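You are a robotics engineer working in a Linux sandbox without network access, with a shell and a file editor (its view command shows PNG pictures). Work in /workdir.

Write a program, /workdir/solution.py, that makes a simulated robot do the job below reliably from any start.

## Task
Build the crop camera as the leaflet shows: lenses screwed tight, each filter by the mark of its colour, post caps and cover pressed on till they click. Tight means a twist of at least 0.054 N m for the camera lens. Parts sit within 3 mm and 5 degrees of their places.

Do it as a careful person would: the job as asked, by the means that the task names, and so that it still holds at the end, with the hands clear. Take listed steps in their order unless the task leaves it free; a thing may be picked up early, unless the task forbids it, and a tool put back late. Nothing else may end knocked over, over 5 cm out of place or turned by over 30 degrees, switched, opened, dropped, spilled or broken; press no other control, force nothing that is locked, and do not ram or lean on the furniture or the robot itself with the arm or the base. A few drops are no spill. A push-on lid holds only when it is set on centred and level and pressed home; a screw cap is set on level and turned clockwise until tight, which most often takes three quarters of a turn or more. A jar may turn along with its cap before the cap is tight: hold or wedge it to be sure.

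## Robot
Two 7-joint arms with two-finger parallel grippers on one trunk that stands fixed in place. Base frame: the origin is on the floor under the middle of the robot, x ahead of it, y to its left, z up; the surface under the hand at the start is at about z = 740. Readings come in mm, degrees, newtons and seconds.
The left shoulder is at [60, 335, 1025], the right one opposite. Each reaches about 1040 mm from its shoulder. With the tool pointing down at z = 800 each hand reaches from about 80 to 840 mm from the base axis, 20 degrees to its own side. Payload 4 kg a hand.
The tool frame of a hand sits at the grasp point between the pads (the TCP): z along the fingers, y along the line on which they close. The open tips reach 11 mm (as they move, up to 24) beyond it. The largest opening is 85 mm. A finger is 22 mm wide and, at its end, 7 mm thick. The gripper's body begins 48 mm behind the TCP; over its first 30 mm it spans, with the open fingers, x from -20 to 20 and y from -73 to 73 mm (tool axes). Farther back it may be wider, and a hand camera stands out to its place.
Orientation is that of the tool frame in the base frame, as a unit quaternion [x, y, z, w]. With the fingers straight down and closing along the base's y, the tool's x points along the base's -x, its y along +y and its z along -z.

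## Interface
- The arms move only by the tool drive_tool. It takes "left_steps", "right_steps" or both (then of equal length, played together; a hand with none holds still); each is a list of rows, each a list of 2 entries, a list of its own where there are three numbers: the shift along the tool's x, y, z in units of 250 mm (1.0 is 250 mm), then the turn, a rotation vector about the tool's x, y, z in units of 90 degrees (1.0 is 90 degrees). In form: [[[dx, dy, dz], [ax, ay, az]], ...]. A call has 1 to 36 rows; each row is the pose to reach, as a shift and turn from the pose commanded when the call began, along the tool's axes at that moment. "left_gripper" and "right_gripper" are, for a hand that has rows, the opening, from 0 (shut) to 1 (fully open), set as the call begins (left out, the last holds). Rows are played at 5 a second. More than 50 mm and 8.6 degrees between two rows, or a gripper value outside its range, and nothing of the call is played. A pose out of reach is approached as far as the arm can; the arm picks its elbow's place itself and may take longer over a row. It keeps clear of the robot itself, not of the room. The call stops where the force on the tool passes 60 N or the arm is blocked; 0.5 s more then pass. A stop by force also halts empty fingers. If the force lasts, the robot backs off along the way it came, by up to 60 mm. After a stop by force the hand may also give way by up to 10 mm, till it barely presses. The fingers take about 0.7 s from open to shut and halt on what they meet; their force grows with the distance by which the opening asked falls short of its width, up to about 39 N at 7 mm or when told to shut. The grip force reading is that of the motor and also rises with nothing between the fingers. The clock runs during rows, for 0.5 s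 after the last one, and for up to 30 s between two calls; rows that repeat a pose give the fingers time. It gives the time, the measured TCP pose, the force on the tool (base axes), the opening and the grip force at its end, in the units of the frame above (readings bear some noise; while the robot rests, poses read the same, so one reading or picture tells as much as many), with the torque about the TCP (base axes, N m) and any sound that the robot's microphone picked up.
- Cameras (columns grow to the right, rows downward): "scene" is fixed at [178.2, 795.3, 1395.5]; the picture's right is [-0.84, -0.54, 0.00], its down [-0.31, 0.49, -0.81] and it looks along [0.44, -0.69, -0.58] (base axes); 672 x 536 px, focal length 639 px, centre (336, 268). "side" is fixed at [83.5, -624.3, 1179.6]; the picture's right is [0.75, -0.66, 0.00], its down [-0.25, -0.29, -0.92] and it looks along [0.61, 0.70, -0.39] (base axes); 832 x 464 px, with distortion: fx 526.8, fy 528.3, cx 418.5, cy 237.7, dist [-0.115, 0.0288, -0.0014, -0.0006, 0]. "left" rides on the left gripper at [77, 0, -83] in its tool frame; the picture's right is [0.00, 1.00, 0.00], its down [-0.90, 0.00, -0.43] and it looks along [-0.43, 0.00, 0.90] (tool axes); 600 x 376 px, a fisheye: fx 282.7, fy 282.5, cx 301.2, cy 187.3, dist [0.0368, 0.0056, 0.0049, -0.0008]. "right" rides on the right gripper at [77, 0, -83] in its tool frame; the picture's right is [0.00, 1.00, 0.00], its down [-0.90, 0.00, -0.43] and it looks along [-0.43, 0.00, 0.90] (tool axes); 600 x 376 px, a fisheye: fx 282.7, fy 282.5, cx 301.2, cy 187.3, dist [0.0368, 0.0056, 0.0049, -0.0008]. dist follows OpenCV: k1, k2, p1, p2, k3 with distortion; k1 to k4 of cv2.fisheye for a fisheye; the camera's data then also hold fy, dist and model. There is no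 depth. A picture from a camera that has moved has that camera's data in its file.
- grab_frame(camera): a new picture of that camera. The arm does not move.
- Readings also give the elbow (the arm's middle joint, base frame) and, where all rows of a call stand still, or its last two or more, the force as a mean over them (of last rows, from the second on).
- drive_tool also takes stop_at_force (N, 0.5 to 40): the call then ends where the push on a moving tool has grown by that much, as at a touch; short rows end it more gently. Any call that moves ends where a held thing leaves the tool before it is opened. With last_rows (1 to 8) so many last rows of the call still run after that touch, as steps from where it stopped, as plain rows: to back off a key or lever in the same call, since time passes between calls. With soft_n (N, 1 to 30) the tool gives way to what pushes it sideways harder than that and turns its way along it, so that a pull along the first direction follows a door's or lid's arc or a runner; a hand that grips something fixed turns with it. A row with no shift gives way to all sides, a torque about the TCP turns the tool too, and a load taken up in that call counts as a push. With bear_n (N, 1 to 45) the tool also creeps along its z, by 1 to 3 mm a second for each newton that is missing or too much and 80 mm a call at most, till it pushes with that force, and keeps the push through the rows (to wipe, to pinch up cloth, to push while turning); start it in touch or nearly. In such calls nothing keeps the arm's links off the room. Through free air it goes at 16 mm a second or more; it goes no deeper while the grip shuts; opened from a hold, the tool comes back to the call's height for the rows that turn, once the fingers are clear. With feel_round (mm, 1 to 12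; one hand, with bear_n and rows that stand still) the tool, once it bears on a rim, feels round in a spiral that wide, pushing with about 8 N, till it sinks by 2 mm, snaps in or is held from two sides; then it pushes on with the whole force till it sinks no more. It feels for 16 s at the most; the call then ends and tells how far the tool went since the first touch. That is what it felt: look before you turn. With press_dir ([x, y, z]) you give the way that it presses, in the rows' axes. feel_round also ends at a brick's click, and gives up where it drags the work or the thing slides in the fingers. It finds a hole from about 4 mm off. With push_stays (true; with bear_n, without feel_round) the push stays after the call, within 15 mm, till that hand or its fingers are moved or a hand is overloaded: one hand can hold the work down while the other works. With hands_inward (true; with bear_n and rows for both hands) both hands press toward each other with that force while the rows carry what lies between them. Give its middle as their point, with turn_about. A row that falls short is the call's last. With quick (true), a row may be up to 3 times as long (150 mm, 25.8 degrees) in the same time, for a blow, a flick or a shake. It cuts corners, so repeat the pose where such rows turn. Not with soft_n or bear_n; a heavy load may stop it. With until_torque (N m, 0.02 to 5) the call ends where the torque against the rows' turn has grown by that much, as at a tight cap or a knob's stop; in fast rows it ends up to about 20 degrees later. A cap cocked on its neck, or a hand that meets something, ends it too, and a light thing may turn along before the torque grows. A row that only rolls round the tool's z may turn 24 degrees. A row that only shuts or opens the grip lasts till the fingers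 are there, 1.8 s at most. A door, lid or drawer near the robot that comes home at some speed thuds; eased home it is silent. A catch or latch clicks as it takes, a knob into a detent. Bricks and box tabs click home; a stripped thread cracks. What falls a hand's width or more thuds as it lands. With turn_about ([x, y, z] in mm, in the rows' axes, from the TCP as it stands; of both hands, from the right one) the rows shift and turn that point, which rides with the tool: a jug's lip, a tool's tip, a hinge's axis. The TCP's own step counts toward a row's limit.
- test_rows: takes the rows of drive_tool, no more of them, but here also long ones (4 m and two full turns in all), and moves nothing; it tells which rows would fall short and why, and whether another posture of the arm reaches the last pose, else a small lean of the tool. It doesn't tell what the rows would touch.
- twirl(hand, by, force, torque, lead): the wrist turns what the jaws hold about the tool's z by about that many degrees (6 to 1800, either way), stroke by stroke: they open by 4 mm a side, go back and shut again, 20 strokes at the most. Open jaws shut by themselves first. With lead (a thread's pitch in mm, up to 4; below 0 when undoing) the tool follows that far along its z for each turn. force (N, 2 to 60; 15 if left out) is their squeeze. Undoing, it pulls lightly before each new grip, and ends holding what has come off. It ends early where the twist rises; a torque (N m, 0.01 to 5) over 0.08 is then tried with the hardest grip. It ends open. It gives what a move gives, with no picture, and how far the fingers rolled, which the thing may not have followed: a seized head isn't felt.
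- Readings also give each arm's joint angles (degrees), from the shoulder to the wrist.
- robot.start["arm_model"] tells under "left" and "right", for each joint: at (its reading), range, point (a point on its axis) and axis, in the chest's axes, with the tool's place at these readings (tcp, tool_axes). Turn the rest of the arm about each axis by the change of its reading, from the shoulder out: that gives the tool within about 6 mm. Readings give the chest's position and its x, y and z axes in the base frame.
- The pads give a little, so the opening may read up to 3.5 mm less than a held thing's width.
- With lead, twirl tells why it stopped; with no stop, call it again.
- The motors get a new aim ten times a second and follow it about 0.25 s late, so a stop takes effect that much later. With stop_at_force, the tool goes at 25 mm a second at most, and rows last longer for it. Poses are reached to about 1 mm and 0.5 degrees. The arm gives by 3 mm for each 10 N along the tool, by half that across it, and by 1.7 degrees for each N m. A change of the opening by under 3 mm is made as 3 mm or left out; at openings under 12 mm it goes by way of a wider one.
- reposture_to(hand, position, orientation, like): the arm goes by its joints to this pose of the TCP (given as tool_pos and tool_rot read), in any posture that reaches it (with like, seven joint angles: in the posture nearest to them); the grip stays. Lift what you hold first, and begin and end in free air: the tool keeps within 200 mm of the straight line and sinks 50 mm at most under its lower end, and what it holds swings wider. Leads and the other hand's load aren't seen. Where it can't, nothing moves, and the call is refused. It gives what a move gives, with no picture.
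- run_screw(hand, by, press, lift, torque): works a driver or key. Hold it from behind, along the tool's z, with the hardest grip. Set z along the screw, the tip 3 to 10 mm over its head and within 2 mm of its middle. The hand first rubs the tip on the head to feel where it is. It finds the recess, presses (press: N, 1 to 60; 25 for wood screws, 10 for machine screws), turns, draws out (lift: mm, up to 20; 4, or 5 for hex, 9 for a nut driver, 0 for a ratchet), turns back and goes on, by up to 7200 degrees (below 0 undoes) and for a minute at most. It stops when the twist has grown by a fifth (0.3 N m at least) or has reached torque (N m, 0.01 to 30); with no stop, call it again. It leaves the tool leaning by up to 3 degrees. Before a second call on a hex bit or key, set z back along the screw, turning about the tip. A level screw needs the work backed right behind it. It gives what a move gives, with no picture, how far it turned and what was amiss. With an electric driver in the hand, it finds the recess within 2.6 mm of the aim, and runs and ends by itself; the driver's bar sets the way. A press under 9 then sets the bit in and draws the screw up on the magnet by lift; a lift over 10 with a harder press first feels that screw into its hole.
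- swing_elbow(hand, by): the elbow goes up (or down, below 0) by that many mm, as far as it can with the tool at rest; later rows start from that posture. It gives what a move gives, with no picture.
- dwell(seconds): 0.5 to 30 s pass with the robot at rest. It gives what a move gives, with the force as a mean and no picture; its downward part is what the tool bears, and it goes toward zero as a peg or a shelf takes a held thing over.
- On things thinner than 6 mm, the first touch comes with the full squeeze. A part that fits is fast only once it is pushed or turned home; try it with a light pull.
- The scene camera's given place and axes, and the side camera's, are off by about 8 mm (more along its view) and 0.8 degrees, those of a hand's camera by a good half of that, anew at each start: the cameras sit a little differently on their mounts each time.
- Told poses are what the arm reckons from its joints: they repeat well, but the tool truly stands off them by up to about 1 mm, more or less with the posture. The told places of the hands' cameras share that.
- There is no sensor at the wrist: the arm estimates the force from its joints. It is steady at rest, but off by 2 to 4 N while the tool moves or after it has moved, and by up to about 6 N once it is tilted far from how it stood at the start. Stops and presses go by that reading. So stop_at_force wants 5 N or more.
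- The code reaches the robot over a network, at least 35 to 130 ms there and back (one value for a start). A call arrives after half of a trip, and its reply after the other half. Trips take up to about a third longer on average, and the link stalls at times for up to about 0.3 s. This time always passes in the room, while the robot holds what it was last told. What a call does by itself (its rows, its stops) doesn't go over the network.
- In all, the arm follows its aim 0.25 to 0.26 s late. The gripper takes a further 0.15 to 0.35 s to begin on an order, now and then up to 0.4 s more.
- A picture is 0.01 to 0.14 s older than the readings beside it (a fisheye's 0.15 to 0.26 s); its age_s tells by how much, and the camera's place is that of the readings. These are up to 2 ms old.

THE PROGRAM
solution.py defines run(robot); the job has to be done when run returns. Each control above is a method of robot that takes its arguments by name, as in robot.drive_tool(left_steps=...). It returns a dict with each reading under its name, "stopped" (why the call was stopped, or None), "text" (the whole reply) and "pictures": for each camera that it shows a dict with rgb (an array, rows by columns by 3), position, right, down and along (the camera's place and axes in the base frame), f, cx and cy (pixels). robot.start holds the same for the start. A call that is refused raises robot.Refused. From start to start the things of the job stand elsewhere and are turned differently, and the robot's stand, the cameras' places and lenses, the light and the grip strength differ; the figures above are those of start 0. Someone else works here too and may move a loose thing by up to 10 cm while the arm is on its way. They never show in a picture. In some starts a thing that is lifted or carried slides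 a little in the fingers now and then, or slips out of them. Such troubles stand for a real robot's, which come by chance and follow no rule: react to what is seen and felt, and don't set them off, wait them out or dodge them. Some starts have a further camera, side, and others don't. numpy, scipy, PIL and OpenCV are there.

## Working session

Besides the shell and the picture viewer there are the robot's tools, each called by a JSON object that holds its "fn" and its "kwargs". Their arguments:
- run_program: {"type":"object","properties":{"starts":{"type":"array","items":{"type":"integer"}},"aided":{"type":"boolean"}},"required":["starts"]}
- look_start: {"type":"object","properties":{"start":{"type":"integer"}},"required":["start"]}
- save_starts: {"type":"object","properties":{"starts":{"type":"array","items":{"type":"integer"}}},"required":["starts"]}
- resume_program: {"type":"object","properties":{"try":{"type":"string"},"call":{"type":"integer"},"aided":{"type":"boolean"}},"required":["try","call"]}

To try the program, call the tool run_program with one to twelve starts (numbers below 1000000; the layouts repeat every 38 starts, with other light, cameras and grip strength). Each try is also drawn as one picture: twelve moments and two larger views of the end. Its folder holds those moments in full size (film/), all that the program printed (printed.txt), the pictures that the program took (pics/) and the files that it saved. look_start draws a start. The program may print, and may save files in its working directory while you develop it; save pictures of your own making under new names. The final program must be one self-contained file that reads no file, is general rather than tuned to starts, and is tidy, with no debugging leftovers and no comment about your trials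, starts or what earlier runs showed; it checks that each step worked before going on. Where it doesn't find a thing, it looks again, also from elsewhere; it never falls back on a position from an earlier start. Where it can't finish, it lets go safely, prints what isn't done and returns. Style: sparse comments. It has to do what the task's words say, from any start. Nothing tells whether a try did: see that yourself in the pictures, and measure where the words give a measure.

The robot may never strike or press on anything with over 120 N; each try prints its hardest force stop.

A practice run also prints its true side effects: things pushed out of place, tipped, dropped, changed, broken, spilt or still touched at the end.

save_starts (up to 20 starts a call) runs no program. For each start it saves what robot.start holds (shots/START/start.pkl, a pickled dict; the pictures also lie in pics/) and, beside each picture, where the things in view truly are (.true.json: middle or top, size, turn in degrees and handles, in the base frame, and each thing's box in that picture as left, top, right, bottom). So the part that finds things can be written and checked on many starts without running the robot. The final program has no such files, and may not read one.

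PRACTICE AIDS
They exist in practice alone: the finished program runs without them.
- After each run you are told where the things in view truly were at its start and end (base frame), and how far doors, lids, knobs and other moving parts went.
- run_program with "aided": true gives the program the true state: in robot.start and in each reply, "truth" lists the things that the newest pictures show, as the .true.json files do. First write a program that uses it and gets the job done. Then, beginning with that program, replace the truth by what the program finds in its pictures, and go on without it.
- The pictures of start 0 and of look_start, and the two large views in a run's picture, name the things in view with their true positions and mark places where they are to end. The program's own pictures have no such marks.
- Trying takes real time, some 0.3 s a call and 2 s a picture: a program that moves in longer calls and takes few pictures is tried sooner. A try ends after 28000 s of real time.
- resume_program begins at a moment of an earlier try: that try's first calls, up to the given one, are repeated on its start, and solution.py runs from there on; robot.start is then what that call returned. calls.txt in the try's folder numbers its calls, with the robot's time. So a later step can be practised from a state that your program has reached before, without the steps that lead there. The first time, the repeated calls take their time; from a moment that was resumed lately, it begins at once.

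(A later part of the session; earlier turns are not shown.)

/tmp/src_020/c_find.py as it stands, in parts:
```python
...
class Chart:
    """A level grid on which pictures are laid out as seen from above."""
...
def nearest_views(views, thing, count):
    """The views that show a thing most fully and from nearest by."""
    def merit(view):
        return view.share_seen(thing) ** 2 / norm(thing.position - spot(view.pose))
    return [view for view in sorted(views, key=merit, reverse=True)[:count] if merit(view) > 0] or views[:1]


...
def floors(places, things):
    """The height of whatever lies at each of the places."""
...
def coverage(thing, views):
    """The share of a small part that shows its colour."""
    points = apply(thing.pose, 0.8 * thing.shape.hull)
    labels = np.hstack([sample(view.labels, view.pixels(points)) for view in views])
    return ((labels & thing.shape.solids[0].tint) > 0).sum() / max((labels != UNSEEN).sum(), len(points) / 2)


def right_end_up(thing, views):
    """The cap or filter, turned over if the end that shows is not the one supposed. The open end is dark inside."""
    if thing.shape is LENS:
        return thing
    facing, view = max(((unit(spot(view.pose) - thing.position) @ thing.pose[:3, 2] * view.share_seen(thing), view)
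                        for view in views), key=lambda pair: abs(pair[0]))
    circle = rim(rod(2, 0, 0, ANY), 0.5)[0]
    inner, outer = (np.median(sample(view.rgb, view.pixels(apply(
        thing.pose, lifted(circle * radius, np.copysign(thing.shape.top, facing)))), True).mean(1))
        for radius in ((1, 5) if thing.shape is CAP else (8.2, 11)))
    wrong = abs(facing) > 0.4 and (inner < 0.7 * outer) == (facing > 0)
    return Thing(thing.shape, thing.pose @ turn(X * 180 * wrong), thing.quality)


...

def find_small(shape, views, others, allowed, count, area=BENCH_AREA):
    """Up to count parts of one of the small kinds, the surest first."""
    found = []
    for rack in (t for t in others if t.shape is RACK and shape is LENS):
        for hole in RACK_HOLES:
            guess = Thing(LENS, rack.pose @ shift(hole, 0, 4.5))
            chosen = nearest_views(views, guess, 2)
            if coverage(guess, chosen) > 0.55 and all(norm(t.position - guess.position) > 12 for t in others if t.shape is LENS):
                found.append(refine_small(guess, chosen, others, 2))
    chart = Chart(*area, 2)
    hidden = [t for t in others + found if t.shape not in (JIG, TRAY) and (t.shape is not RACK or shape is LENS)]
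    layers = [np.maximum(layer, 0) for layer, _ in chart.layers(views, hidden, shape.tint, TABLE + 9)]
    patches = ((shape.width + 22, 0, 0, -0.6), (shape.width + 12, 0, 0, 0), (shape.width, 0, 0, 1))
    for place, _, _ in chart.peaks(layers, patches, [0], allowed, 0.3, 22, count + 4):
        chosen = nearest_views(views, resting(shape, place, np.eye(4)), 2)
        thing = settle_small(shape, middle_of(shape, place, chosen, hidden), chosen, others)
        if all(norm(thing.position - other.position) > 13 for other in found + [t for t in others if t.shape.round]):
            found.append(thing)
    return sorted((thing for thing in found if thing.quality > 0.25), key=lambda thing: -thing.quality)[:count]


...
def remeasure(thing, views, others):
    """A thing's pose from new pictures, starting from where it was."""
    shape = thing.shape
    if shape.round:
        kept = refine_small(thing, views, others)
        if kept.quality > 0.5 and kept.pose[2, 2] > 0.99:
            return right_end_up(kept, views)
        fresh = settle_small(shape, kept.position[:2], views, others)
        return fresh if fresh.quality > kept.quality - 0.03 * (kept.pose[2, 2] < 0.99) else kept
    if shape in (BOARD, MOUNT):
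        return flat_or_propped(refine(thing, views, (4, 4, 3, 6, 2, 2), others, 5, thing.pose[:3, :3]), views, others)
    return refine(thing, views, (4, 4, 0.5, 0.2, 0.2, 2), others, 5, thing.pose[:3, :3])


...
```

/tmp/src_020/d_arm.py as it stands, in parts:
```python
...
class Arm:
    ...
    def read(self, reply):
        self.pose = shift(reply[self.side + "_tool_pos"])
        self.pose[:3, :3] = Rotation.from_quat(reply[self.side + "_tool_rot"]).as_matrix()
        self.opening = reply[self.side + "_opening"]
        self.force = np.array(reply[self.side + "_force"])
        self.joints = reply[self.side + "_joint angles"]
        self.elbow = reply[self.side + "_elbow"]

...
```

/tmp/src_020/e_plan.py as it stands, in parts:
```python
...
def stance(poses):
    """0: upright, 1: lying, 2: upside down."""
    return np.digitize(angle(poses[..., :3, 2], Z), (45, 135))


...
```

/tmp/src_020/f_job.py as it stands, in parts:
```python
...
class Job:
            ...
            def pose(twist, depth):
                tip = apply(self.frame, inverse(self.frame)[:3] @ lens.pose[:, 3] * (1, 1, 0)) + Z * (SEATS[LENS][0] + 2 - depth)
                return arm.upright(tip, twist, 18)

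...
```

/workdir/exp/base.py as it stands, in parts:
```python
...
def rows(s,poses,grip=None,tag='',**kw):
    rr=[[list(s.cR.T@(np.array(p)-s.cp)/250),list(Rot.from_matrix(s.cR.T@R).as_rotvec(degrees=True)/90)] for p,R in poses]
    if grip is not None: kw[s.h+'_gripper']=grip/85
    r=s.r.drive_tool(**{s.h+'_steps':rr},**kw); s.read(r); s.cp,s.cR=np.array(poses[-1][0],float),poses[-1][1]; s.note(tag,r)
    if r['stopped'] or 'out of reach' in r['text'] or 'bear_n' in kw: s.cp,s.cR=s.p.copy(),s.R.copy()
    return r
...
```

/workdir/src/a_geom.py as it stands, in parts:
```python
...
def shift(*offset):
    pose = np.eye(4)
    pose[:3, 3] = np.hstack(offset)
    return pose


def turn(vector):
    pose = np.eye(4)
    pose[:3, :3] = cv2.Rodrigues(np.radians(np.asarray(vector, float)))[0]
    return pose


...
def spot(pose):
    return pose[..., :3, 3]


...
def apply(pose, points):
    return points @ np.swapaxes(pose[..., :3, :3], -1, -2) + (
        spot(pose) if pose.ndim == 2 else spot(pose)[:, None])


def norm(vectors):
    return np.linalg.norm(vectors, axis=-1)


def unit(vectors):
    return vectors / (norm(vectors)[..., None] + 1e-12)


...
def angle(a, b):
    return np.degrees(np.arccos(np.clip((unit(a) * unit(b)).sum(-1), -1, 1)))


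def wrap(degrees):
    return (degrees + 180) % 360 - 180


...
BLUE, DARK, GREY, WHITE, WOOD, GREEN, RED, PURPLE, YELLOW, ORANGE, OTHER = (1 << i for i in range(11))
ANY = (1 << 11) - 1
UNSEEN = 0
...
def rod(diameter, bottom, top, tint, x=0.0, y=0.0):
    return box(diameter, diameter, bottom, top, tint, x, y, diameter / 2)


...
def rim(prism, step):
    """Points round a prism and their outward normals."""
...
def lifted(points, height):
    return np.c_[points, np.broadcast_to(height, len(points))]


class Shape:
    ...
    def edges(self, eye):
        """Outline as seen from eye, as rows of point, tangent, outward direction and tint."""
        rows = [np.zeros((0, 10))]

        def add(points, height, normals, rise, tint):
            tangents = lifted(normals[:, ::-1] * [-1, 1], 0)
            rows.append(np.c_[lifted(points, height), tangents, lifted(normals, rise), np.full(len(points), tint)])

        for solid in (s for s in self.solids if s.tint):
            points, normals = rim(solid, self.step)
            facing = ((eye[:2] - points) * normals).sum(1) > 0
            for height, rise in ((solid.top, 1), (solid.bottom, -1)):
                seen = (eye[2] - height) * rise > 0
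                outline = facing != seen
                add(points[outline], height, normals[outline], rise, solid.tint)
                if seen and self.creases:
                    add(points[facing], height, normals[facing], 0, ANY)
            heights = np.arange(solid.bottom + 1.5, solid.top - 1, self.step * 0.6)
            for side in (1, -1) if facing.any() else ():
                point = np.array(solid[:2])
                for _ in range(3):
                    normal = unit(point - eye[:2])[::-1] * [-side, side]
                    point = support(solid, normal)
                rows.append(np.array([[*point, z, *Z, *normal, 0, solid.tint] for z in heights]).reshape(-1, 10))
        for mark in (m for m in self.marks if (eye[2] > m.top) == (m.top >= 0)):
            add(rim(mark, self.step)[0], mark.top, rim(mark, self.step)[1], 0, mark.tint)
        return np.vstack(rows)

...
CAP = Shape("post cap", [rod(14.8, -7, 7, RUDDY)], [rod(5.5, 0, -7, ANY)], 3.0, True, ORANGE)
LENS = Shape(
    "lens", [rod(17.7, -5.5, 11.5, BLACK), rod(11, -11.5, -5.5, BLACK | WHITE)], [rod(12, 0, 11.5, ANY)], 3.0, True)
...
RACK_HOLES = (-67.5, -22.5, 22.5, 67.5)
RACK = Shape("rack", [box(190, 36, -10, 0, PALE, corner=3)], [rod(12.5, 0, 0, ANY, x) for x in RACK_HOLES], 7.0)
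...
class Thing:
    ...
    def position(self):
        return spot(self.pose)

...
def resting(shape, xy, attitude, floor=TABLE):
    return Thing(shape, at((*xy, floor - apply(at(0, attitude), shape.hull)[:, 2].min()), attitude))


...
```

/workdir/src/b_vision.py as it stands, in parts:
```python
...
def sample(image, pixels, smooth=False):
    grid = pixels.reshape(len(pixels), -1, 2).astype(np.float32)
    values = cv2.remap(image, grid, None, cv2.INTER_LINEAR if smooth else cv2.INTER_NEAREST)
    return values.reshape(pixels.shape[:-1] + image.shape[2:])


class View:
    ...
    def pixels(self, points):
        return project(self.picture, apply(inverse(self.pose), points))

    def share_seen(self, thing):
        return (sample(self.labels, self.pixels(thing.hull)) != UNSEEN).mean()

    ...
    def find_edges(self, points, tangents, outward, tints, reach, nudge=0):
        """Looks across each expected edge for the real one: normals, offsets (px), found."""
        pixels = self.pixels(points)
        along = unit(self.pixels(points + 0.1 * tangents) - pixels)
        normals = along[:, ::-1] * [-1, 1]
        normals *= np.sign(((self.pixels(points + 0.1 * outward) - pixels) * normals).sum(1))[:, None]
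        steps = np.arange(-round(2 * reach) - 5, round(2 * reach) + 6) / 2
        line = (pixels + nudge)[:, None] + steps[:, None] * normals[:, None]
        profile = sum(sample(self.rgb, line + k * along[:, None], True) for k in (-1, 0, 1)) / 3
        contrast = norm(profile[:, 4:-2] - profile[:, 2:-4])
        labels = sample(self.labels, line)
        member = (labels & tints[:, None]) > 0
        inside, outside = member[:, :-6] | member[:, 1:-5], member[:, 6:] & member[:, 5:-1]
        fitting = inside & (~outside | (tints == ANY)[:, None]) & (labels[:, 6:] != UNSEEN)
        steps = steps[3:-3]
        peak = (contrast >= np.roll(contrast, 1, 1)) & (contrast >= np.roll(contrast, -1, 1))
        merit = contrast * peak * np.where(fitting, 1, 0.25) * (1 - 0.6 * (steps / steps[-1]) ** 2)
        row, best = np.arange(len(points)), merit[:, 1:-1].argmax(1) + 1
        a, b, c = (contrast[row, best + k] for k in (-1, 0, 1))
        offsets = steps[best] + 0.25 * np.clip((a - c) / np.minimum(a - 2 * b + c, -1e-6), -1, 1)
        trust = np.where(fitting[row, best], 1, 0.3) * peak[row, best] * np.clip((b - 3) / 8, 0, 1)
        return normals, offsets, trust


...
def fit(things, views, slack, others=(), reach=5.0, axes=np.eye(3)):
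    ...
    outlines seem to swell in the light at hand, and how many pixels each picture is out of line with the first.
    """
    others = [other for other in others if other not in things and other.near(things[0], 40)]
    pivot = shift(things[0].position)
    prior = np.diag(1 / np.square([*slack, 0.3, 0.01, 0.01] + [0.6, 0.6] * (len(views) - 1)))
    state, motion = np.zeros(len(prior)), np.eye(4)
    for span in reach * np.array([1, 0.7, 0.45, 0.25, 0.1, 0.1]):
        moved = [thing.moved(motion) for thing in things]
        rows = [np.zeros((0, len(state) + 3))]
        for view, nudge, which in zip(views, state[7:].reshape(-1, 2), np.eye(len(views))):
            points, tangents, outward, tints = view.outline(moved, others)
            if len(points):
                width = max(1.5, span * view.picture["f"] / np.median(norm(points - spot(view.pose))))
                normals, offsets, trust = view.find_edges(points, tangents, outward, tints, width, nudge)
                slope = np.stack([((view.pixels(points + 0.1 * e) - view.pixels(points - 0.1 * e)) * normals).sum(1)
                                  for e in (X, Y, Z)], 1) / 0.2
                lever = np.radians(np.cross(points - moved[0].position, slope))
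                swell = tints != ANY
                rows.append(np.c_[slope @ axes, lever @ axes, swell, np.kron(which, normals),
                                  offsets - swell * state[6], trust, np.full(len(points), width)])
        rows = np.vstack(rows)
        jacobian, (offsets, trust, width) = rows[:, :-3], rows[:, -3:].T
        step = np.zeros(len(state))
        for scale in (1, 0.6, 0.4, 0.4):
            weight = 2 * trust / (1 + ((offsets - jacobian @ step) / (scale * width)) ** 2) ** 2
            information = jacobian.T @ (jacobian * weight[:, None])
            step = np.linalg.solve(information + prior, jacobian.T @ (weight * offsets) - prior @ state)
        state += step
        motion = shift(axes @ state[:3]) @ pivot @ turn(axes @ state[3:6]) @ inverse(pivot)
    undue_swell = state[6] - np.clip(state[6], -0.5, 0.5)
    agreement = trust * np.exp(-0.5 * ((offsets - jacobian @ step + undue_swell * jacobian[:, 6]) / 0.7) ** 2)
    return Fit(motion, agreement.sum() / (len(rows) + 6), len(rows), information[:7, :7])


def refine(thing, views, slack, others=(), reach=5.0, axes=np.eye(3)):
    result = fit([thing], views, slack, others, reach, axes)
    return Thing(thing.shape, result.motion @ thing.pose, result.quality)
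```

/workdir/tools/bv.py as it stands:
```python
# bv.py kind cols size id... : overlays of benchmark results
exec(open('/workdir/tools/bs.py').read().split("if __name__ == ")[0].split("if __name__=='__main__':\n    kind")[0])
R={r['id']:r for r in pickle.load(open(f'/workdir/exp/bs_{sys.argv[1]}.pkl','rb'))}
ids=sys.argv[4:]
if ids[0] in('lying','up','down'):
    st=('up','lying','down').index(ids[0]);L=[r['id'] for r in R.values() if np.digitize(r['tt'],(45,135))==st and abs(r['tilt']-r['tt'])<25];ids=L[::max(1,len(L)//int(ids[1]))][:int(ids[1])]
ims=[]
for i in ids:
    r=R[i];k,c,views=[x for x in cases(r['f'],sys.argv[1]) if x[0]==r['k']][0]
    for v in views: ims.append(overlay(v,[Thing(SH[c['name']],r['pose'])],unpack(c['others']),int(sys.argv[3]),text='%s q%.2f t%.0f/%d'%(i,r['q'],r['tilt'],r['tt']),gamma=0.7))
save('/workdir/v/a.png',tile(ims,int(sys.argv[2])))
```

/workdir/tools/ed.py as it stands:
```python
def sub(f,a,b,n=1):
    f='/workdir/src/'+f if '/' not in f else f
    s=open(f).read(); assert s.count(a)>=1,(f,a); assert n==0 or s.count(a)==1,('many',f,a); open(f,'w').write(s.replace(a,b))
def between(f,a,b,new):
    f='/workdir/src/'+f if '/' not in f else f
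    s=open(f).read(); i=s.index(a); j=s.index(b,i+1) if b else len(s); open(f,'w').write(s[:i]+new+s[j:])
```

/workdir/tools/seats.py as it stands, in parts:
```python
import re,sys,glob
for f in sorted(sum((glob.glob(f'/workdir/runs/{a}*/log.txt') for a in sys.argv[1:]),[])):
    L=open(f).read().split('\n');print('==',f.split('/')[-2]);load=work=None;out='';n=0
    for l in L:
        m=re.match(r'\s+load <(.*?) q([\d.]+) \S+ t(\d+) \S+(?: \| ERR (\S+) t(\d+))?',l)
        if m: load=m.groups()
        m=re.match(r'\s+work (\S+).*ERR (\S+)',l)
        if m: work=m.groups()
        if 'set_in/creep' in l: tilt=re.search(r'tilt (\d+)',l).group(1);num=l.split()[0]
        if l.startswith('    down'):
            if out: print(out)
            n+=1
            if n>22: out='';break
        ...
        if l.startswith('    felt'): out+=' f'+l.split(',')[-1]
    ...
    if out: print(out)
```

View /workdir/v/a.png

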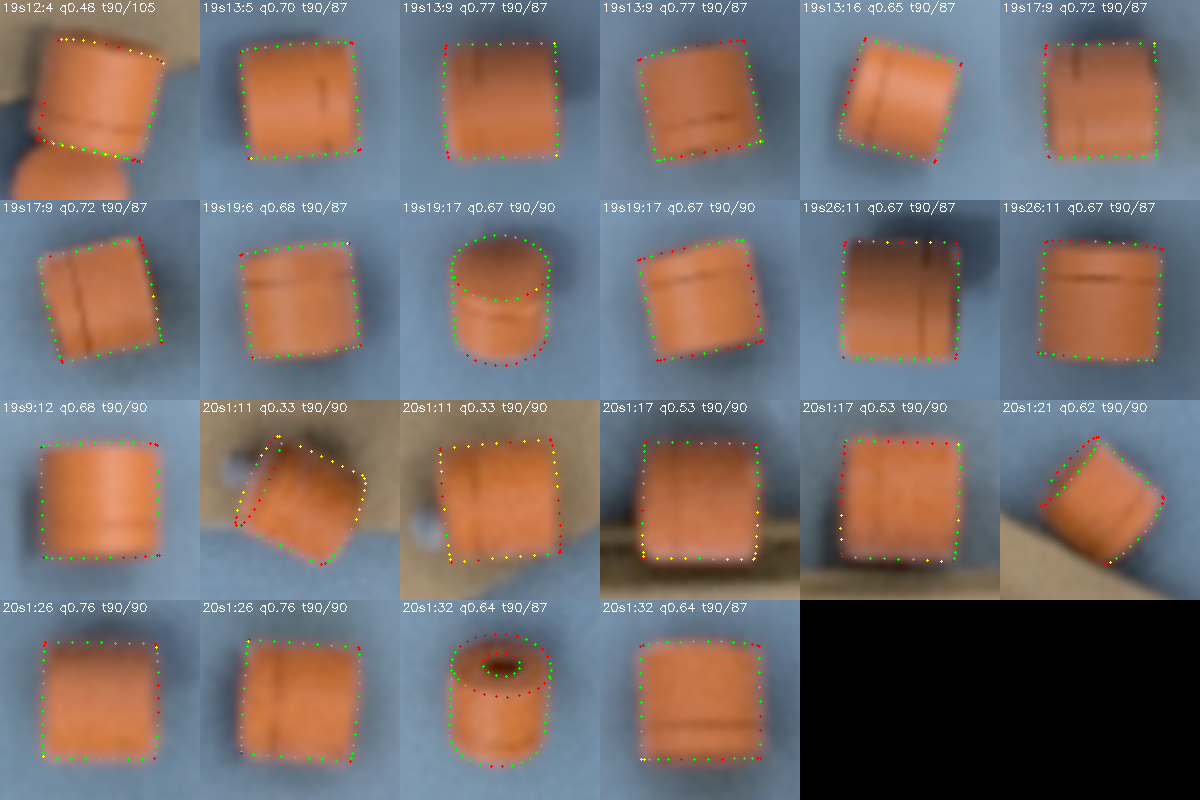

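```bash
cd /workdir; cat > /tmp/e.py <<'EOF'
exec(open('tools/ed.py').read())
sub('b_vision.py','''        member = (labels & tints[:, None]) > 0
        inside, outside = member[:, :-6] | member[:, 1:-5], member[:, 6:] & member[:, 5:-1]
        fitting = inside & (~outside | (tints == ANY)[:, None]) & (labels[:, 6:] != UNSEEN)
''','''        fitting = (tints == ANY)[:, None] & (labels[:, :-6] != UNSEEN)
        for wanted in (tints, tints & (DARK | RED | ORANGE)):
            member = (labels & wanted[:, None]) > 0
            fitting |= (member[:, :-6] | member[:, 1:-5]) & ~(member[:, 6:] & member[:, 5:-1])
        fitting &= labels[:, 6:] != UNSEEN
''')
between('c_find.py','def right_end_up','def find_small','''def facing(thing, view):
    """From 1, where a picture shows a small part's top square on, to -1 for its underside."""
    return unit(spot(view.pose) - thing.position) @ thing.pose[:3, 2] * view.share_seen(thing)


def looks_like_top(thing, view):
    """From 1 to -1, for the end that shows. A lens has blue glass on top; the other parts are hollow underneath."""
    shape, circle = thing.shape, rim(rod(2, 0, 0, ANY), 0.5)[0]
    height = np.copysign(shape.top, facing(thing, view))
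    inner, outer = (sample(view.rgb, view.pixels(apply(thing.pose, lifted(circle * radius, height))), True)
                    for radius in {LENS: (3.5, 7.5), CAP: (1, 5)}.get(shape, (8.2, 11)))
    if shape is LENS:
        blueness = np.percentile((inner[:, 2] - inner[:, 0]) / (inner.mean(1) + 10), 60)
        return np.clip((blueness - 0.3) / 0.15, -1, 1)
    return np.clip((np.median(inner.mean(1)) / np.median(outer.mean(1)) - 0.72) / 0.15, -1, 1)


def likeness(thing, views):
    """A factor for how well a small part's colour and ends show where they should."""
    sides = np.array([facing(thing, view) for view in views])
    weights = np.clip(abs(sides) * 4 - 1, 0, 1)
    agreement = weights * np.sign(sides) * [looks_like_top(thing, view) for view in views]
    return min(1, coverage(thing, views) / 0.7) ** 2 * (1 + 0.5 * np.minimum(agreement, 0).sum() / max(weights.sum(), 1))


def turned_over(thing):
    middle = sum(thing.shape.solids[0][4:6]) / 2
    return Thing(thing.shape, thing.pose @ shift(Z * middle) @ turn(X * 180) @ shift(Z * -middle))


def refine_small(thing, views, others, reach=4):
    """Fits a small part, keeping it as level as it is."""
    lean = abs(wrap(4 * angle(thing.pose[:3, 2], Z))) / 4
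    give = 0.3 if lean < 2 else 5
    found = refine(thing, views, (5, 5, give / 5 + 0.2, give, give, 20), others, reach)
    found.quality *= likeness(found, views)
    return found


def rack_places(things):
    return [Thing(LENS, rack.pose @ shift(hole, 0, 4.5)) for rack in things if rack.shape is RACK for hole in RACK_HOLES]


def settle_small(shape, place, views, others):
    """Fits a small round part that may stand, lie, or lean on something."""
    around = rim(rod(2 * shape.radius, 0, 0, ANY), 4.0)[0]
    floor, *steps = floors(np.vstack([place, place + around]), others)
    lying = [turn(Z * yaw) @ turn(Y * 90) for yaw in range(0, 360 if shape is LENS else 180, 30)]
    stances = [(attitude, 0.05 * (shape is not LENS)) for attitude in lying]
    stances += [(np.eye(4), 0.05 * (shape is LENS)), (turn(X * 180), 0.05)]
    if max(steps) > floor + 3:
        uphill = unit(np.r_[around[steps > floor + 3].mean(0), 0])
        stances += [(turn(np.cross(uphill, Z) * 16) @ attitude, doubt + 0.05) for attitude, doubt in stances
                    if not 0.01 < abs(attitude[:3, 2] @ uphill) < 0.6]
    guesses = [(resting(shape, place, attitude, floor), doubt) for attitude, doubt in stances]
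    guesses += [(lens, -0.1) for lens in rack_places(others) if shape is LENS and norm(lens.position[:2] - place) < 8]
    fits = [(refine_small(guess, views, others, 5), doubt) for guess, doubt in guesses]
    finalists = sorted(fits, key=lambda pair: pair[1] - pair[0].quality)[:3]
    finalists += [(turned_over(thing), doubt) for thing, doubt in finalists if stance(thing.pose) == 1]
    return max(((refine_small(thing, views, others), doubt) for thing, doubt in finalists),
               key=lambda pair: pair[0].quality - pair[1])[0]


''')
between('c_find.py','''    for rack in (t for t in others if t.shape is RACK and shape is LENS):''','''    chart = Chart(*area, 2)''','''    for guess in rack_places(others) if shape is LENS else ():
        chosen = nearest_views(views, guess, 2)
        if coverage(guess, chosen) > 0.55 and all(norm(t.position - guess.position) > 12 for t in others if t.shape is LENS):
            found.append(refine_small(guess, chosen, others, 2))
''')
sub('c_find.py','''        if kept.quality > 0.5 and kept.pose[2, 2] > 0.99:
            return right_end_up(kept, views)
''','''        if kept.quality > 0.6 and kept.pose[2, 2] > 0.99:
            return kept
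''')
sub('c_find.py',"return fresh if fresh.quality > kept.quality - 0.03 * (kept.pose[2, 2] < 0.99) else kept","return fresh if fresh.quality > kept.quality + 0.03 else kept")
EOF
python3 /tmp/e.py; export OMP_NUM_THREADS=1 OPENBLAS_NUM_THREADS=1; python3 tools/bs.py cap; python3 tools/bs.py lens; python3 tools/bs.py filter
```

```text
cap 224 cases, bad 11 26s
up 140 q pct [0.54 0.59 0.71 0.81 0.84] <.25: 0
lying 59 q pct [0.41 0.46 0.6  0.68 0.75] <.25: 0
down 14 q pct [0.72 0.72 0.74 0.82 0.85] <.25: 0
19s12:1 q0.00 t0/0 e6 n2 z747; 19s12:4 q0.50 t90/105 e9 n1 z756; 19s12:6 q0.56 t76/105 e7 n1 z756; 19s29:0 qnan t90/0 e1 n2 z747; 19s29:1 q0.61 t90/0 e0 n2 z747; 19s7:3 qnan t90/0 e2 n2 z747; 19s9:0 qnan t90/0 e2 n2 z747; 20s1:19 q0.51 t0/90 e1 n2 z747; 20s1:22 q0.31 t90/90 e10 n2 z747; 20s1:32 q0.55 t0/87 e1 n2 z747; 20s5:0 q0.49 t90/0 e1 n2 z747
lens 446 cases, bad 16 86s
up 152 q pct [0.22 0.38 0.54 0.67 0.76] <.25: 1
lying 267 q pct [0.   0.38 0.47 0.58 0.68] <.25: 1
down 11 q pct [0.53 0.53 0.55 0.6  0.66] <.25: 0
18s21:18 q0.55 t82/90 e5 n1 z749; 18s4:24 q0.45 t85/90 e5 n2 z749; 19s12:48 q0.23 t90/0 e12 n2 z785; 19s29:7 q0.52 t90/90 e6 n2 z749; 19s29:9 q0.49 t90/90 e7 n2 z749; 19s7:20 q0.36 t90/0 e6 n1 z751; 19s7:23 q0.17 t90/0 e4 n2 z751; 19s7:41 q0.23 t90/73 e5 n2 z785; 19s9:21 q0.30 t90/90 e6 n2 z749; 20s14:11 q0.53 t94/90 e5 n1 z749; 20s14:13 q0.28 t90/0 e5 n2 z754; 20s14:18 q0.43 t90/90 e6 n2 z749; 20s14:20 q0.38 t90/90 e5 n2 z749; 20s2:12 q0.53 t90/90 e6 n2 z749; 20s2:26 q0.51 t90/90 e6 n1 z749; 20s20:6 q0.60 t91/90 e7 n2 z749
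filter 342 cases, bad 4 33s
up 241 q pct [0.02 0.46 0.6  0.74 0.83] <.25: 2
lying 65 q pct [0.46 0.53 0.6  0.71 0.79] <.25: 0
down 32 q pct [0.57 0.58 0.69 0.75 0.82] <.25: 0
18s3:26 qnan t90/0 e7 n2 z746; 19s17:17 qnan t90/0 e6 n2 z746; 19s19:13 q0.17 t90/0 e6 n2 z746; 19s9:38 qnan t90/0 e7 n2 z746/workdir/src/c_find.py:174: RuntimeWarning: invalid value encountered in scalar divide
  return np.clip((np.median(inner.mean(1)) / np.median(outer.mean(1)) - 0.72) / 0.15, -1, 1)
/workdir/src/c_find.py:174: RuntimeWarning: invalid value encountered in scalar divide
  return np.clip((np.median(inner.mean(1)) / np.median(outer.mean(1)) - 0.72) / 0.15, -1, 1)
/workdir/src/c_find.py:174: RuntimeWarning: invalid value encountered in scalar divide
  return np.clip((np.median(inner.mean(1)) / np.median(outer.mean(1)) - 0.72) / 0.15, -1, 1)
/workdir/src/c_find.py:174: RuntimeWarning: invalid value encountered in scalar divide
  return np.clip((np.median(inner.mean(1)) / np.median(outer.mean(1)) - 0.72) / 0.15, -1, 1)
```

```bash
cd /workdir; cat > /tmp/e.py <<'EOF'
exec(open('tools/ed.py').read())
sub('c_find.py',"np.median(inner.mean(1)) / np.median(outer.mean(1)) - 0.72","np.median(inner.mean(1)) / (np.median(outer.mean(1)) + 1) - 0.72")
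EOF
python3 /tmp/e.py; export OMP_NUM_THREADS=1 OPENBLAS_NUM_THREADS=1;  python3 tools/bv.py lens 7 170 18s21:18 18s4:24 19s29:7 19s29:9 19s7:20 19s7:23 19s9:21 20s14:11 20s14:13 20s14:18 20s14:20 20s2:12 20s2:26 20s20:6; cp v/a.png v/b.png; python3 tools/bv.py cap 7 170 19s12:1 19s12:6 19s29:1 20s1:19 20s1:22 20s1:32 20s5:0; python3 -c "
import cv2,numpy as np
cv2.imwrite('/workdir/v/a.png',np.vstack([cv2.imread('/workdir/v/b.png'),cv2.imread('/workdir/v/a.png')]))"
```

```text
(no output)
```

View /workdir/v/a.png

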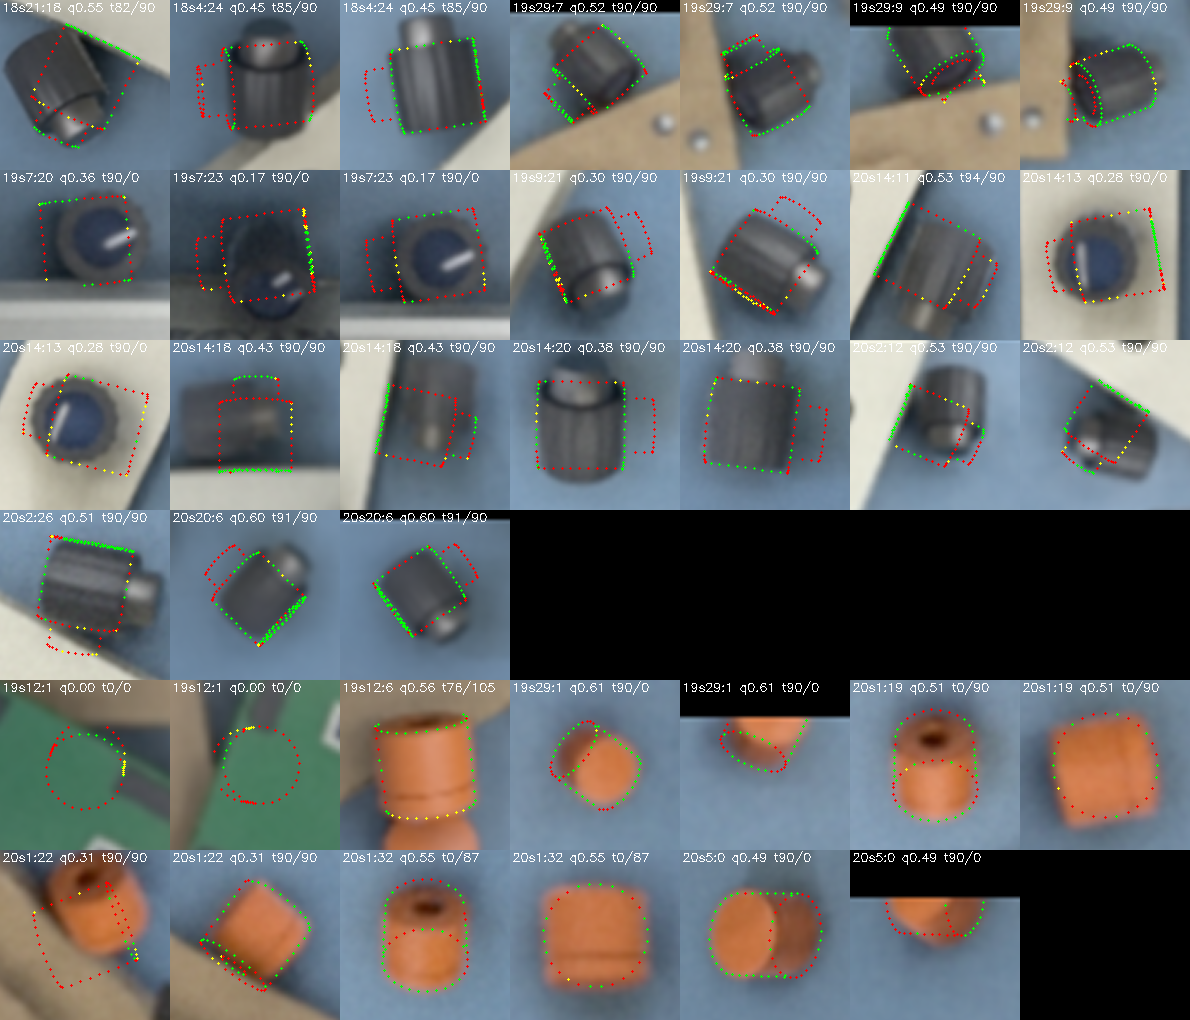

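```bash
cd /workdir; cat > /tmp/e.py <<'EOF'
exec(open('tools/ed.py').read())
sub('a_geom.py',"if seen and self.creases:","if self.creases and (eye[2] - height) * rise > 0.15 * norm(eye):")
sub('b_vision.py',"rows = [np.zeros((0, len(state) + 3))]","rows = [np.zeros((0, len(state) + 4))]")
sub('b_vision.py','''                swell = tints != ANY
                rows.append(np.c_[slope @ axes, lever @ axes, swell, np.kron(which, normals),
                                  offsets - swell * state[6], trust, np.full(len(points), width)])''','''                swell = tints != ANY
                lengths = norm(np.cross(tangents, unit(points - spot(view.pose))))
                rows.append(np.c_[slope @ axes, lever @ axes, swell, np.kron(which, normals),
                                  offsets - swell * state[6], trust * lengths, lengths, np.full(len(points), width)])''')
sub('b_vision.py',"jacobian, (offsets, trust, width) = rows[:, :-3], rows[:, -3:].T","jacobian, (offsets, trust, lengths, width) = rows[:, :-4], rows[:, -4:].T")
sub('b_vision.py',"agreement.sum() / (len(rows) + 6)","agreement.sum() / (lengths.sum() + 5)")
EOF
python3 /tmp/e.py; export OMP_NUM_THREADS=1 OPENBLAS_NUM_THREADS=1; python3 tools/bs.py cap; python3 tools/bs.py lens; python3 tools/bs.py filter
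```

```text
cap 224 cases, bad 5 25s
up 145 q pct [0.54 0.59 0.7  0.81 0.84] <.25: 0
lying 60 q pct [0.43 0.49 0.6  0.73 0.8 ] <.25: 0
down 14 q pct [0.74 0.74 0.75 0.82 0.86] <.25: 0
19s12:1 q0.00 t0/0 e6 n2 z747; 19s12:4 q0.46 t90/105 e9 n1 z756; 19s12:6 q0.57 t75/105 e7 n1 z756; 20s1:19 q0.50 t0/90 e1 n2 z747; 20s1:22 q0.34 t90/90 e10 n2 z747
lens 446 cases, bad 11 84s
up 152 q pct [0.23 0.44 0.53 0.66 0.76] <.25: 1
lying 272 q pct [0.   0.38 0.47 0.58 0.69] <.25: 2
down 11 q pct [0.53 0.54 0.56 0.6  0.65] <.25: 0
19s12:48 q0.26 t90/0 e10 n2 z785; 19s29:7 q0.48 t90/90 e7 n2 z749; 19s29:9 q0.50 t90/90 e7 n2 z749; 19s7:20 q0.30 t90/0 e6 n1 z751; 19s7:23 q0.19 t90/0 e4 n2 z751; 20s10:6 q0.31 t90/90 e6 n1 z749; 20s10:11 q0.41 t90/90 e6 n2 z749; 20s14:11 q0.30 t90/90 e5 n1 z749; 20s14:13 q0.25 t90/0 e9 n2 z754; 20s14:14 q0.31 t90/90 e5 n2 z749; 20s14:27 q0.40 t90/90 e6 n1 z749
filter 342 cases, bad 2 34s
up 243 q pct [0.02 0.47 0.6  0.74 0.84] <.25: 2
lying 65 q pct [0.45 0.53 0.6  0.75 0.79] <.25: 0
down 32 q pct [0.56 0.61 0.69 0.75 0.84] <.25: 0
18s21:26 q0.27 t90/0 e9 n2 z746; 19s19:13 q0.20 t90/0 e7 n2 z746
```

```bash
cd /workdir; export OMP_NUM_THREADS=1 OPENBLAS_NUM_THREADS=1;  python3 tools/bv.py lens 7 170 19s29:7 19s29:9 20s10:6 20s10:11 20s14:11 20s14:13 20s14:14 20s14:27 lying 2>/dev/null || python3 tools/bv.py lens 7 170 19s29:7 19s29:9 20s10:6 20s10:11 20s14:11 20s14:13 20s14:14 20s14:27; cp v/a.png v/b.png; python3 tools/bv.py lens 7 170 lying 13; python3 -c "
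import cv2,numpy as np
cv2.imwrite('/workdir/v/a.png',np.vstack([cv2.imread('/workdir/v/b.png'),cv2.imread('/workdir/v/a.png')]))"
```

```text
(no output)
```

View /workdir/v/a.png

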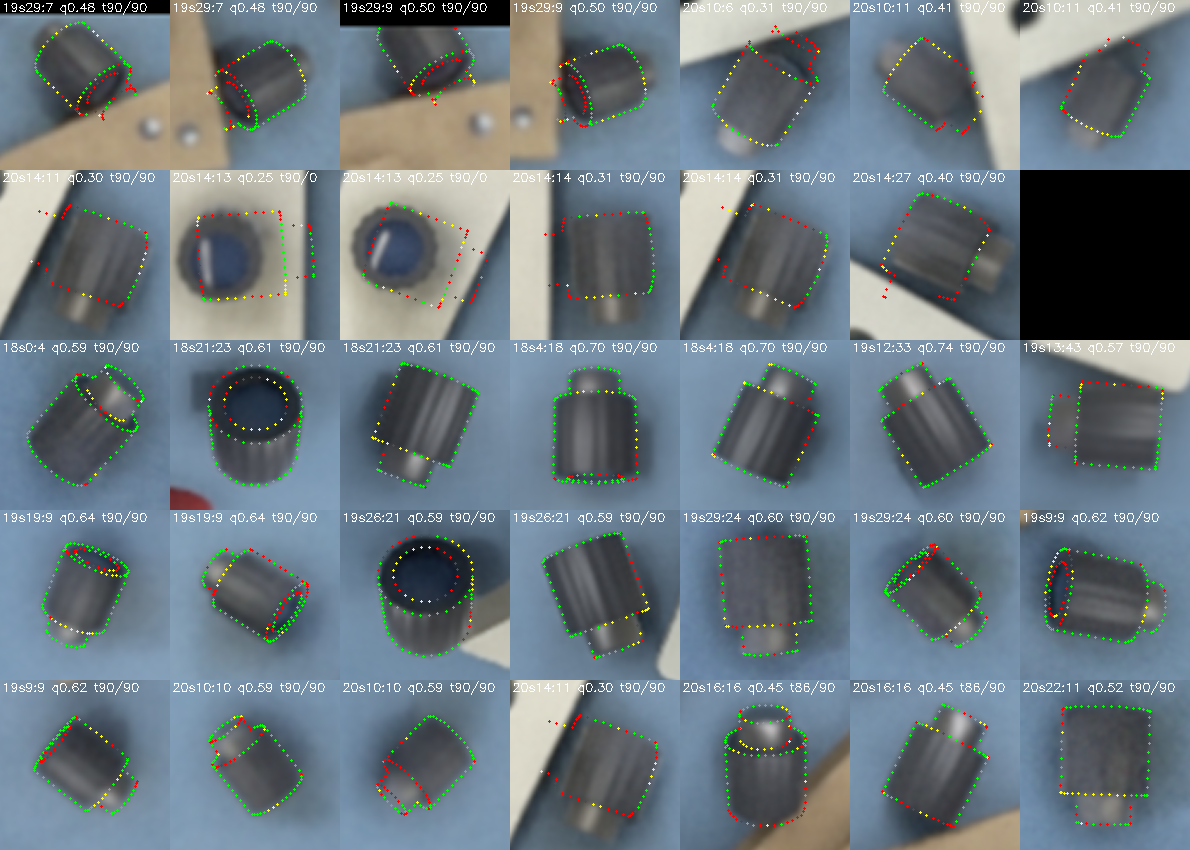

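```bash
cd /workdir; python3 tools/seats.py 018 020 | grep -v "lens mou" | grep "lens\|==" | sed -e 's/lens  *//' -e 's/  */ /g' | awk '/==/{printf "\n%s: ", substr($2,2); next} {printf "%s; ", $0}' | sed -e 's/ W[-0-9.,]*//g' -e 's/#[0-9]* //g' -e 's/q0\./q/g' -e 's/ down / d/g' | cut -c1-620
```

```text
18_start0: T8 q58 E-1.2,0.2,-0.9 t0 d-0.70 | q36 t1/0; T76 q52 E0.6,0.5,-1.1 t0 d-0.79 | q43 t2/0; T75 q47 E0.3,-1.1,-1.2 t0 d1.52 went [2.0,-0.6,-3.1]S f-1.48 | q29 t1/0; T0 q54 E-1.1,0.9,-0.9 t0 d1.69 went [-2.3,2.0,-2.7]S f-1.01 | q39 t1/0; 
18_start15: T8 q59 E-1.4,-0.5,-0.9 t0 d-1.29 | q46 t1/0; T8 q41 E-0.7,-0.8,-0.7 t0 d-0.84 | q47 t1/0; T0 q32 E-0.4,0.3,-0.3 t1 d-0.50 | q45 t1/0; T68 q35 E-0.8,0.4,-0.1 t0 d-0.28 | q30 t3/0; 
18_start21: T55 q59 E0.3,-0.1,0.2 t0 d-0.13 | q34 t5/0; T55 q50 E-0.8,-0.2,0.0 t1 d0.03 | q41 t12/0; T55 q41 E-0.4,-0.5,-0.7 t1 d-0.50 | q28 t3/0; T40 q52 E0.2,-0.9,-0.5 t0 d-0.38 | q50 t0/0; 
18_start3: T15 q53 E0.1,0.5,-0.7 t0 d-0.76 | q46 t2/0; T15 q29 E0.3,0.9,-1.4 t0 d-0.86 | q37 t1/0; T75 q48 E1.0,1.3,0.3 t0 d-0.62 | q39 t1/0; T68 q41 E-0.3,0.4,-0.3 t1 d-0.24 | q34 t1/0; 
18_start33: T15 q33 E0.3,0.8,2.8 t0 d2.65 went [0.6,1.9,0.1]S f2.55 ; T15 q26 E0.5,-1.5,3.4 t8 d9.85 went [-1.1,3.5,0.0]- f9.85 ; T15 q26 E0.7,-1.1,3.5 t8 d9.95 went [-1.0,1.9,0.0]- f9.85 ; T0 q47 E0.4,-0.5,1.1 t0 d7.25 went [3.7,1.9,0.0]- f7.15 ; T0 q51 E0.1,-0.7,0.2 t1 d6.61 went [-0.5,3.6,0.1]- f6.81 ; T0 q52 E0.1,-0.2,-0.5 t1 d6.34 went [3.5,2.6,0.0]- f6.14 ; T0 q27 E0.0,0.1,-0.2 t0 d5.65 went [0.4,4.3,0.1]- f5.85 ; T0 q26 E0.8,-0.3,-0.5 t1 d5.80 went [3.1,2.7,0.0]- f5.80 ; T0 q22 E0.1,0.1,-1.0 t0 d5.50 went [-0.5,3.3,0.0]- f5.60 ; T1 q56 E-0.1,1.1,-2.2 t0 d4.89 went [4.0,1.3,0.0]- f4.79 ; T1 q60 E0.2,1.4,-2.
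18_start4: T55 q47 E-0.2,0.3,-0.7 t1 d-0.67 | q37 t2/0; T40 q47 E-0.9,0.1,0.4 t1 d2.45 went [0.3,1.9,-3.3]S f-0.85 | q31 t2/0; T75 q42 E-0.0,0.3,-0.3 t0 d-0.78 | q40 t2/0; T40 q38 E-0.8,0.7,0.1 t0 d2.36 went [-0.7,1.6,-2.9]S f-0.54 | q27 t4/0; 
20_start1: 
20_start10: T8 q30 E0.1,-0.6,-0.8 t0 d-0.68 | q18 t5/0 | q12 t1/0 | q26 t0/0; T55 q32 E0.5,-0.1,-0.1 t1 d-0.54 | q26 t3/0; T55 q35 E-0.6,4.1,0.0 t1 d3.12; T55 q35 E-0.6,4.1,0.0 t1 d2.92 went [-1.5,3.3,-3.2]S f-0.18 | q35 t4/0; T50 q65 E0.5,3.1,-0.2 t0 d2.60; T50 q65 E0.5,3.1,-0.2 t0 d2.40 went [-2.4,2.2,-3.3]S f-0.80 | q41 t5/0; 
20_start11: T8 q58 E-0.5,-1.1,-1.0 t1 d-1.13 | q44 t1/0; T56 q43 E0.0,0.6,-0.1 t1 d-0.48 | q29 t1/0; T68 q45 E0.2,0.0,-0.3 t0 d-0.43 | q33 t1/0; T55 q39 E0.1,0.1,-0.9 t1 d-0.94 | q33 t1/0; 
20_start14: T55 q21 E-0.3,0.3,-1.3 t1 d1.86; T56 q21 E-0.3,0.3,-1.3 t1 d1.66 went [2.5,0.3,-3.1]S f-1.54 | q31 t1/0; T76 q42 E0.5,-0.7,-0.9 t0 d1.97; T76 q42 E0.5,-0.7,-0.9 t0 d1.87 went [-0.2,0.4,-2.7]S f-0.93 | q34 t2/0; T8 q21 E3.1,2.4,6.0 t1 d8.13; T8 q21 E3.1,2.4,6.0 t1 d8.13 went [7.0,-0.6,-2.9]S f5.53 ; T8 q19 E3.7,2.5,5.8 t0 d8.03; T8 q19 E3.7,2.5,5.8 t0 d8.23 went [5.3,-1.1,-3.0]S f4.93 | q48 t2/0; T55 q19 E0.2,0.3,-0.2 t1 d2.16; T55 q19 E0.2,0.3,-0.2 t1 d1.96 went [1.9,1.1,-3.2]S f-1.04 | q31 t2/0; 
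20_start16: T0 q20 E-0.0,-0.9,-0.3 t1 d0.34 | q36 t2/0; T8 q63 E-0.4,0.3,-0.7 t0 d-1.19 | q44 t1/0; T75 q41 E0.1,0.3,-0.6 t0 d-0.96 | q32 t2/0; T75 q40 E0.5,-0.1,-0.8 t0 d-1.23 | q31 t3/0; 
20_start18: 
20_start2: T68 q52 E-0.2,-0.4,-0.1 t0 d-0.62 | q29 t3/0; T55 q47 E0.2,-0.2,-0.1 t1 d-0.39 | q51 t12/0; T60 q49 E2.5,2.4,0.1 t1 d2.65; T60 q49 E2.5,2.4,0.1 t1 d2.55 went [1.7,3.1,-3.2]S f-0.65 | q55 t9/0; T55 q48 E-0.6,-0.6,-0.2 t1 d2.44; T55 q48 E-0.6,-0.6,-0.2 t1 d-0.56 | q41 t2/0; 
20_start20: T0 q55 E-0.3,0.9,-1.1 t0 d-0.95 | q29 t4/0; T0 q37 E0.5,-0.3,-1.1 t0 d-0.95 | q17 t5/0 | q15 t1/0 | q13 t0/0; T56 q32 E0.7,0.3,-0.5 t0 d20.11; T55 q32 E0.7,0.3,-0.5 t0 d19.91 went [2.5,0.9,-0.7]- f19.11 ; T56 q32 E1.0,1.2,-3.2 t0 d18.93; T56 q32 E1.0,1.2,-3.2 t0 d19.03 went [-0.8,4.0,-0.8]- f18.43 ; T56 q35 E0.8,1.5,-2.7 t0 d18.41; T56 q35 E0.8,1.5,-2.7 t0 d18.51 went [-1.0,3.9,-0.8]- f17.81 ; T8 q57 E-0.3,-2.0,-2.9 t0 d18.46; T8 q57 E-0.3,-2.0,-2.9 t0 d18.56 went [3.4,0.5,-0.5]- f17.96 ; T8 q56 E0.1,-1.4,-2.3 t0 d18.02; T8 q56 E0.1,-1.4,-2.3 t0 d18.02 went [-2.4,3.3,-0.3]- f17.82 ; T8 q58 E-0.7,-1.7,
20_start22: T0 q31 E1.1,-0.6,0.1 t0 d-0.44 | q31 t1/0; T55 q37 E-0.0,-0.3,1.3 t2 d1.37; T55 q37 E-0.0,-0.3,1.3 t2 d1.07 went [-1.4,0.4,-0.2]- f0.87 ; T55 q32 E-0.1,-2.1,1.4 t10 d7.42; T55 q32 E-0.1,-2.1,1.4 t10 d7.02 went [-3.5,1.7,-0.9]- f6.32 ; T55 q37 E-0.2,-0.7,1.5 t1 d6.75; T56 q37 E-0.2,-0.7,1.5 t1 d6.55 went [0.7,3.2,-3.3]- f3.45 ; T0 q48 E-0.8,1.4,-0.8 t1 d6.14; T0 q48 E-0.8,1.4,-0.8 t1 d6.14 went [-1.3,-4.9,-7.0]S f-0.96 | q37 t9/0; T75 q40 E0.1,-0.9,-0.2 t0 d-1.11 | q26 t1/0; T55 q48 E-0.0,1.4,-1.3 t1 d-1.26 | q40 t1/0; 
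20_start33: T15 q40 E0.1,-0.8,-0.5 t0 d1.81; T15 q40 E0.1,-0.8,-0.5 t0 d1.81 went [-2.0,0.3,-2.9]S f-0.99 | q24 t3/0 | q16 t1/0 | q32 t0/0; T8 q54 E0.2,-1.2,-1.3 t0 d0.95; T8 q54 E0.2,-1.2,-1.3 t0 d-1.15 | q46 t1/0; T55 q25 E0.5,0.2,-6.4 t180 d-3.29 | q34 t0/180; 
20_start5: T30 q34 E0.1,0.2,-0.7 t0 d-0.65 | q33 t1/0; T60 q44 E-0.2,-0.4,0.3 t0 d-0.38 | q23 t4/0; T76 q50 E0.2,-0.3,-1.8 t1 d1.46; T76 q50 E0.2,-0.3,-1.8 t1 d1.56 went [0.7,0.8,-3.3]S f-1.94 | q36 t2/0; T55 q36 E-0.1,-0.4,-0.0 t1 d-1.10 | q33 t1/0; 
20_start8: T15 q43 E0.6,0.8,-0.8 t1 d-0.91 | q32 t1/0; T40 q51 E0.1,-0.5,0.5 t0 d-0.28 | q27 t3/0; T75 q48 E0.4,0.2,-0.7 t1 d-0.97 | q37 t1/0; T40 q44 E-0.3,1.1,0.2 t0 d-0.29 | q35 t4/0; 
```

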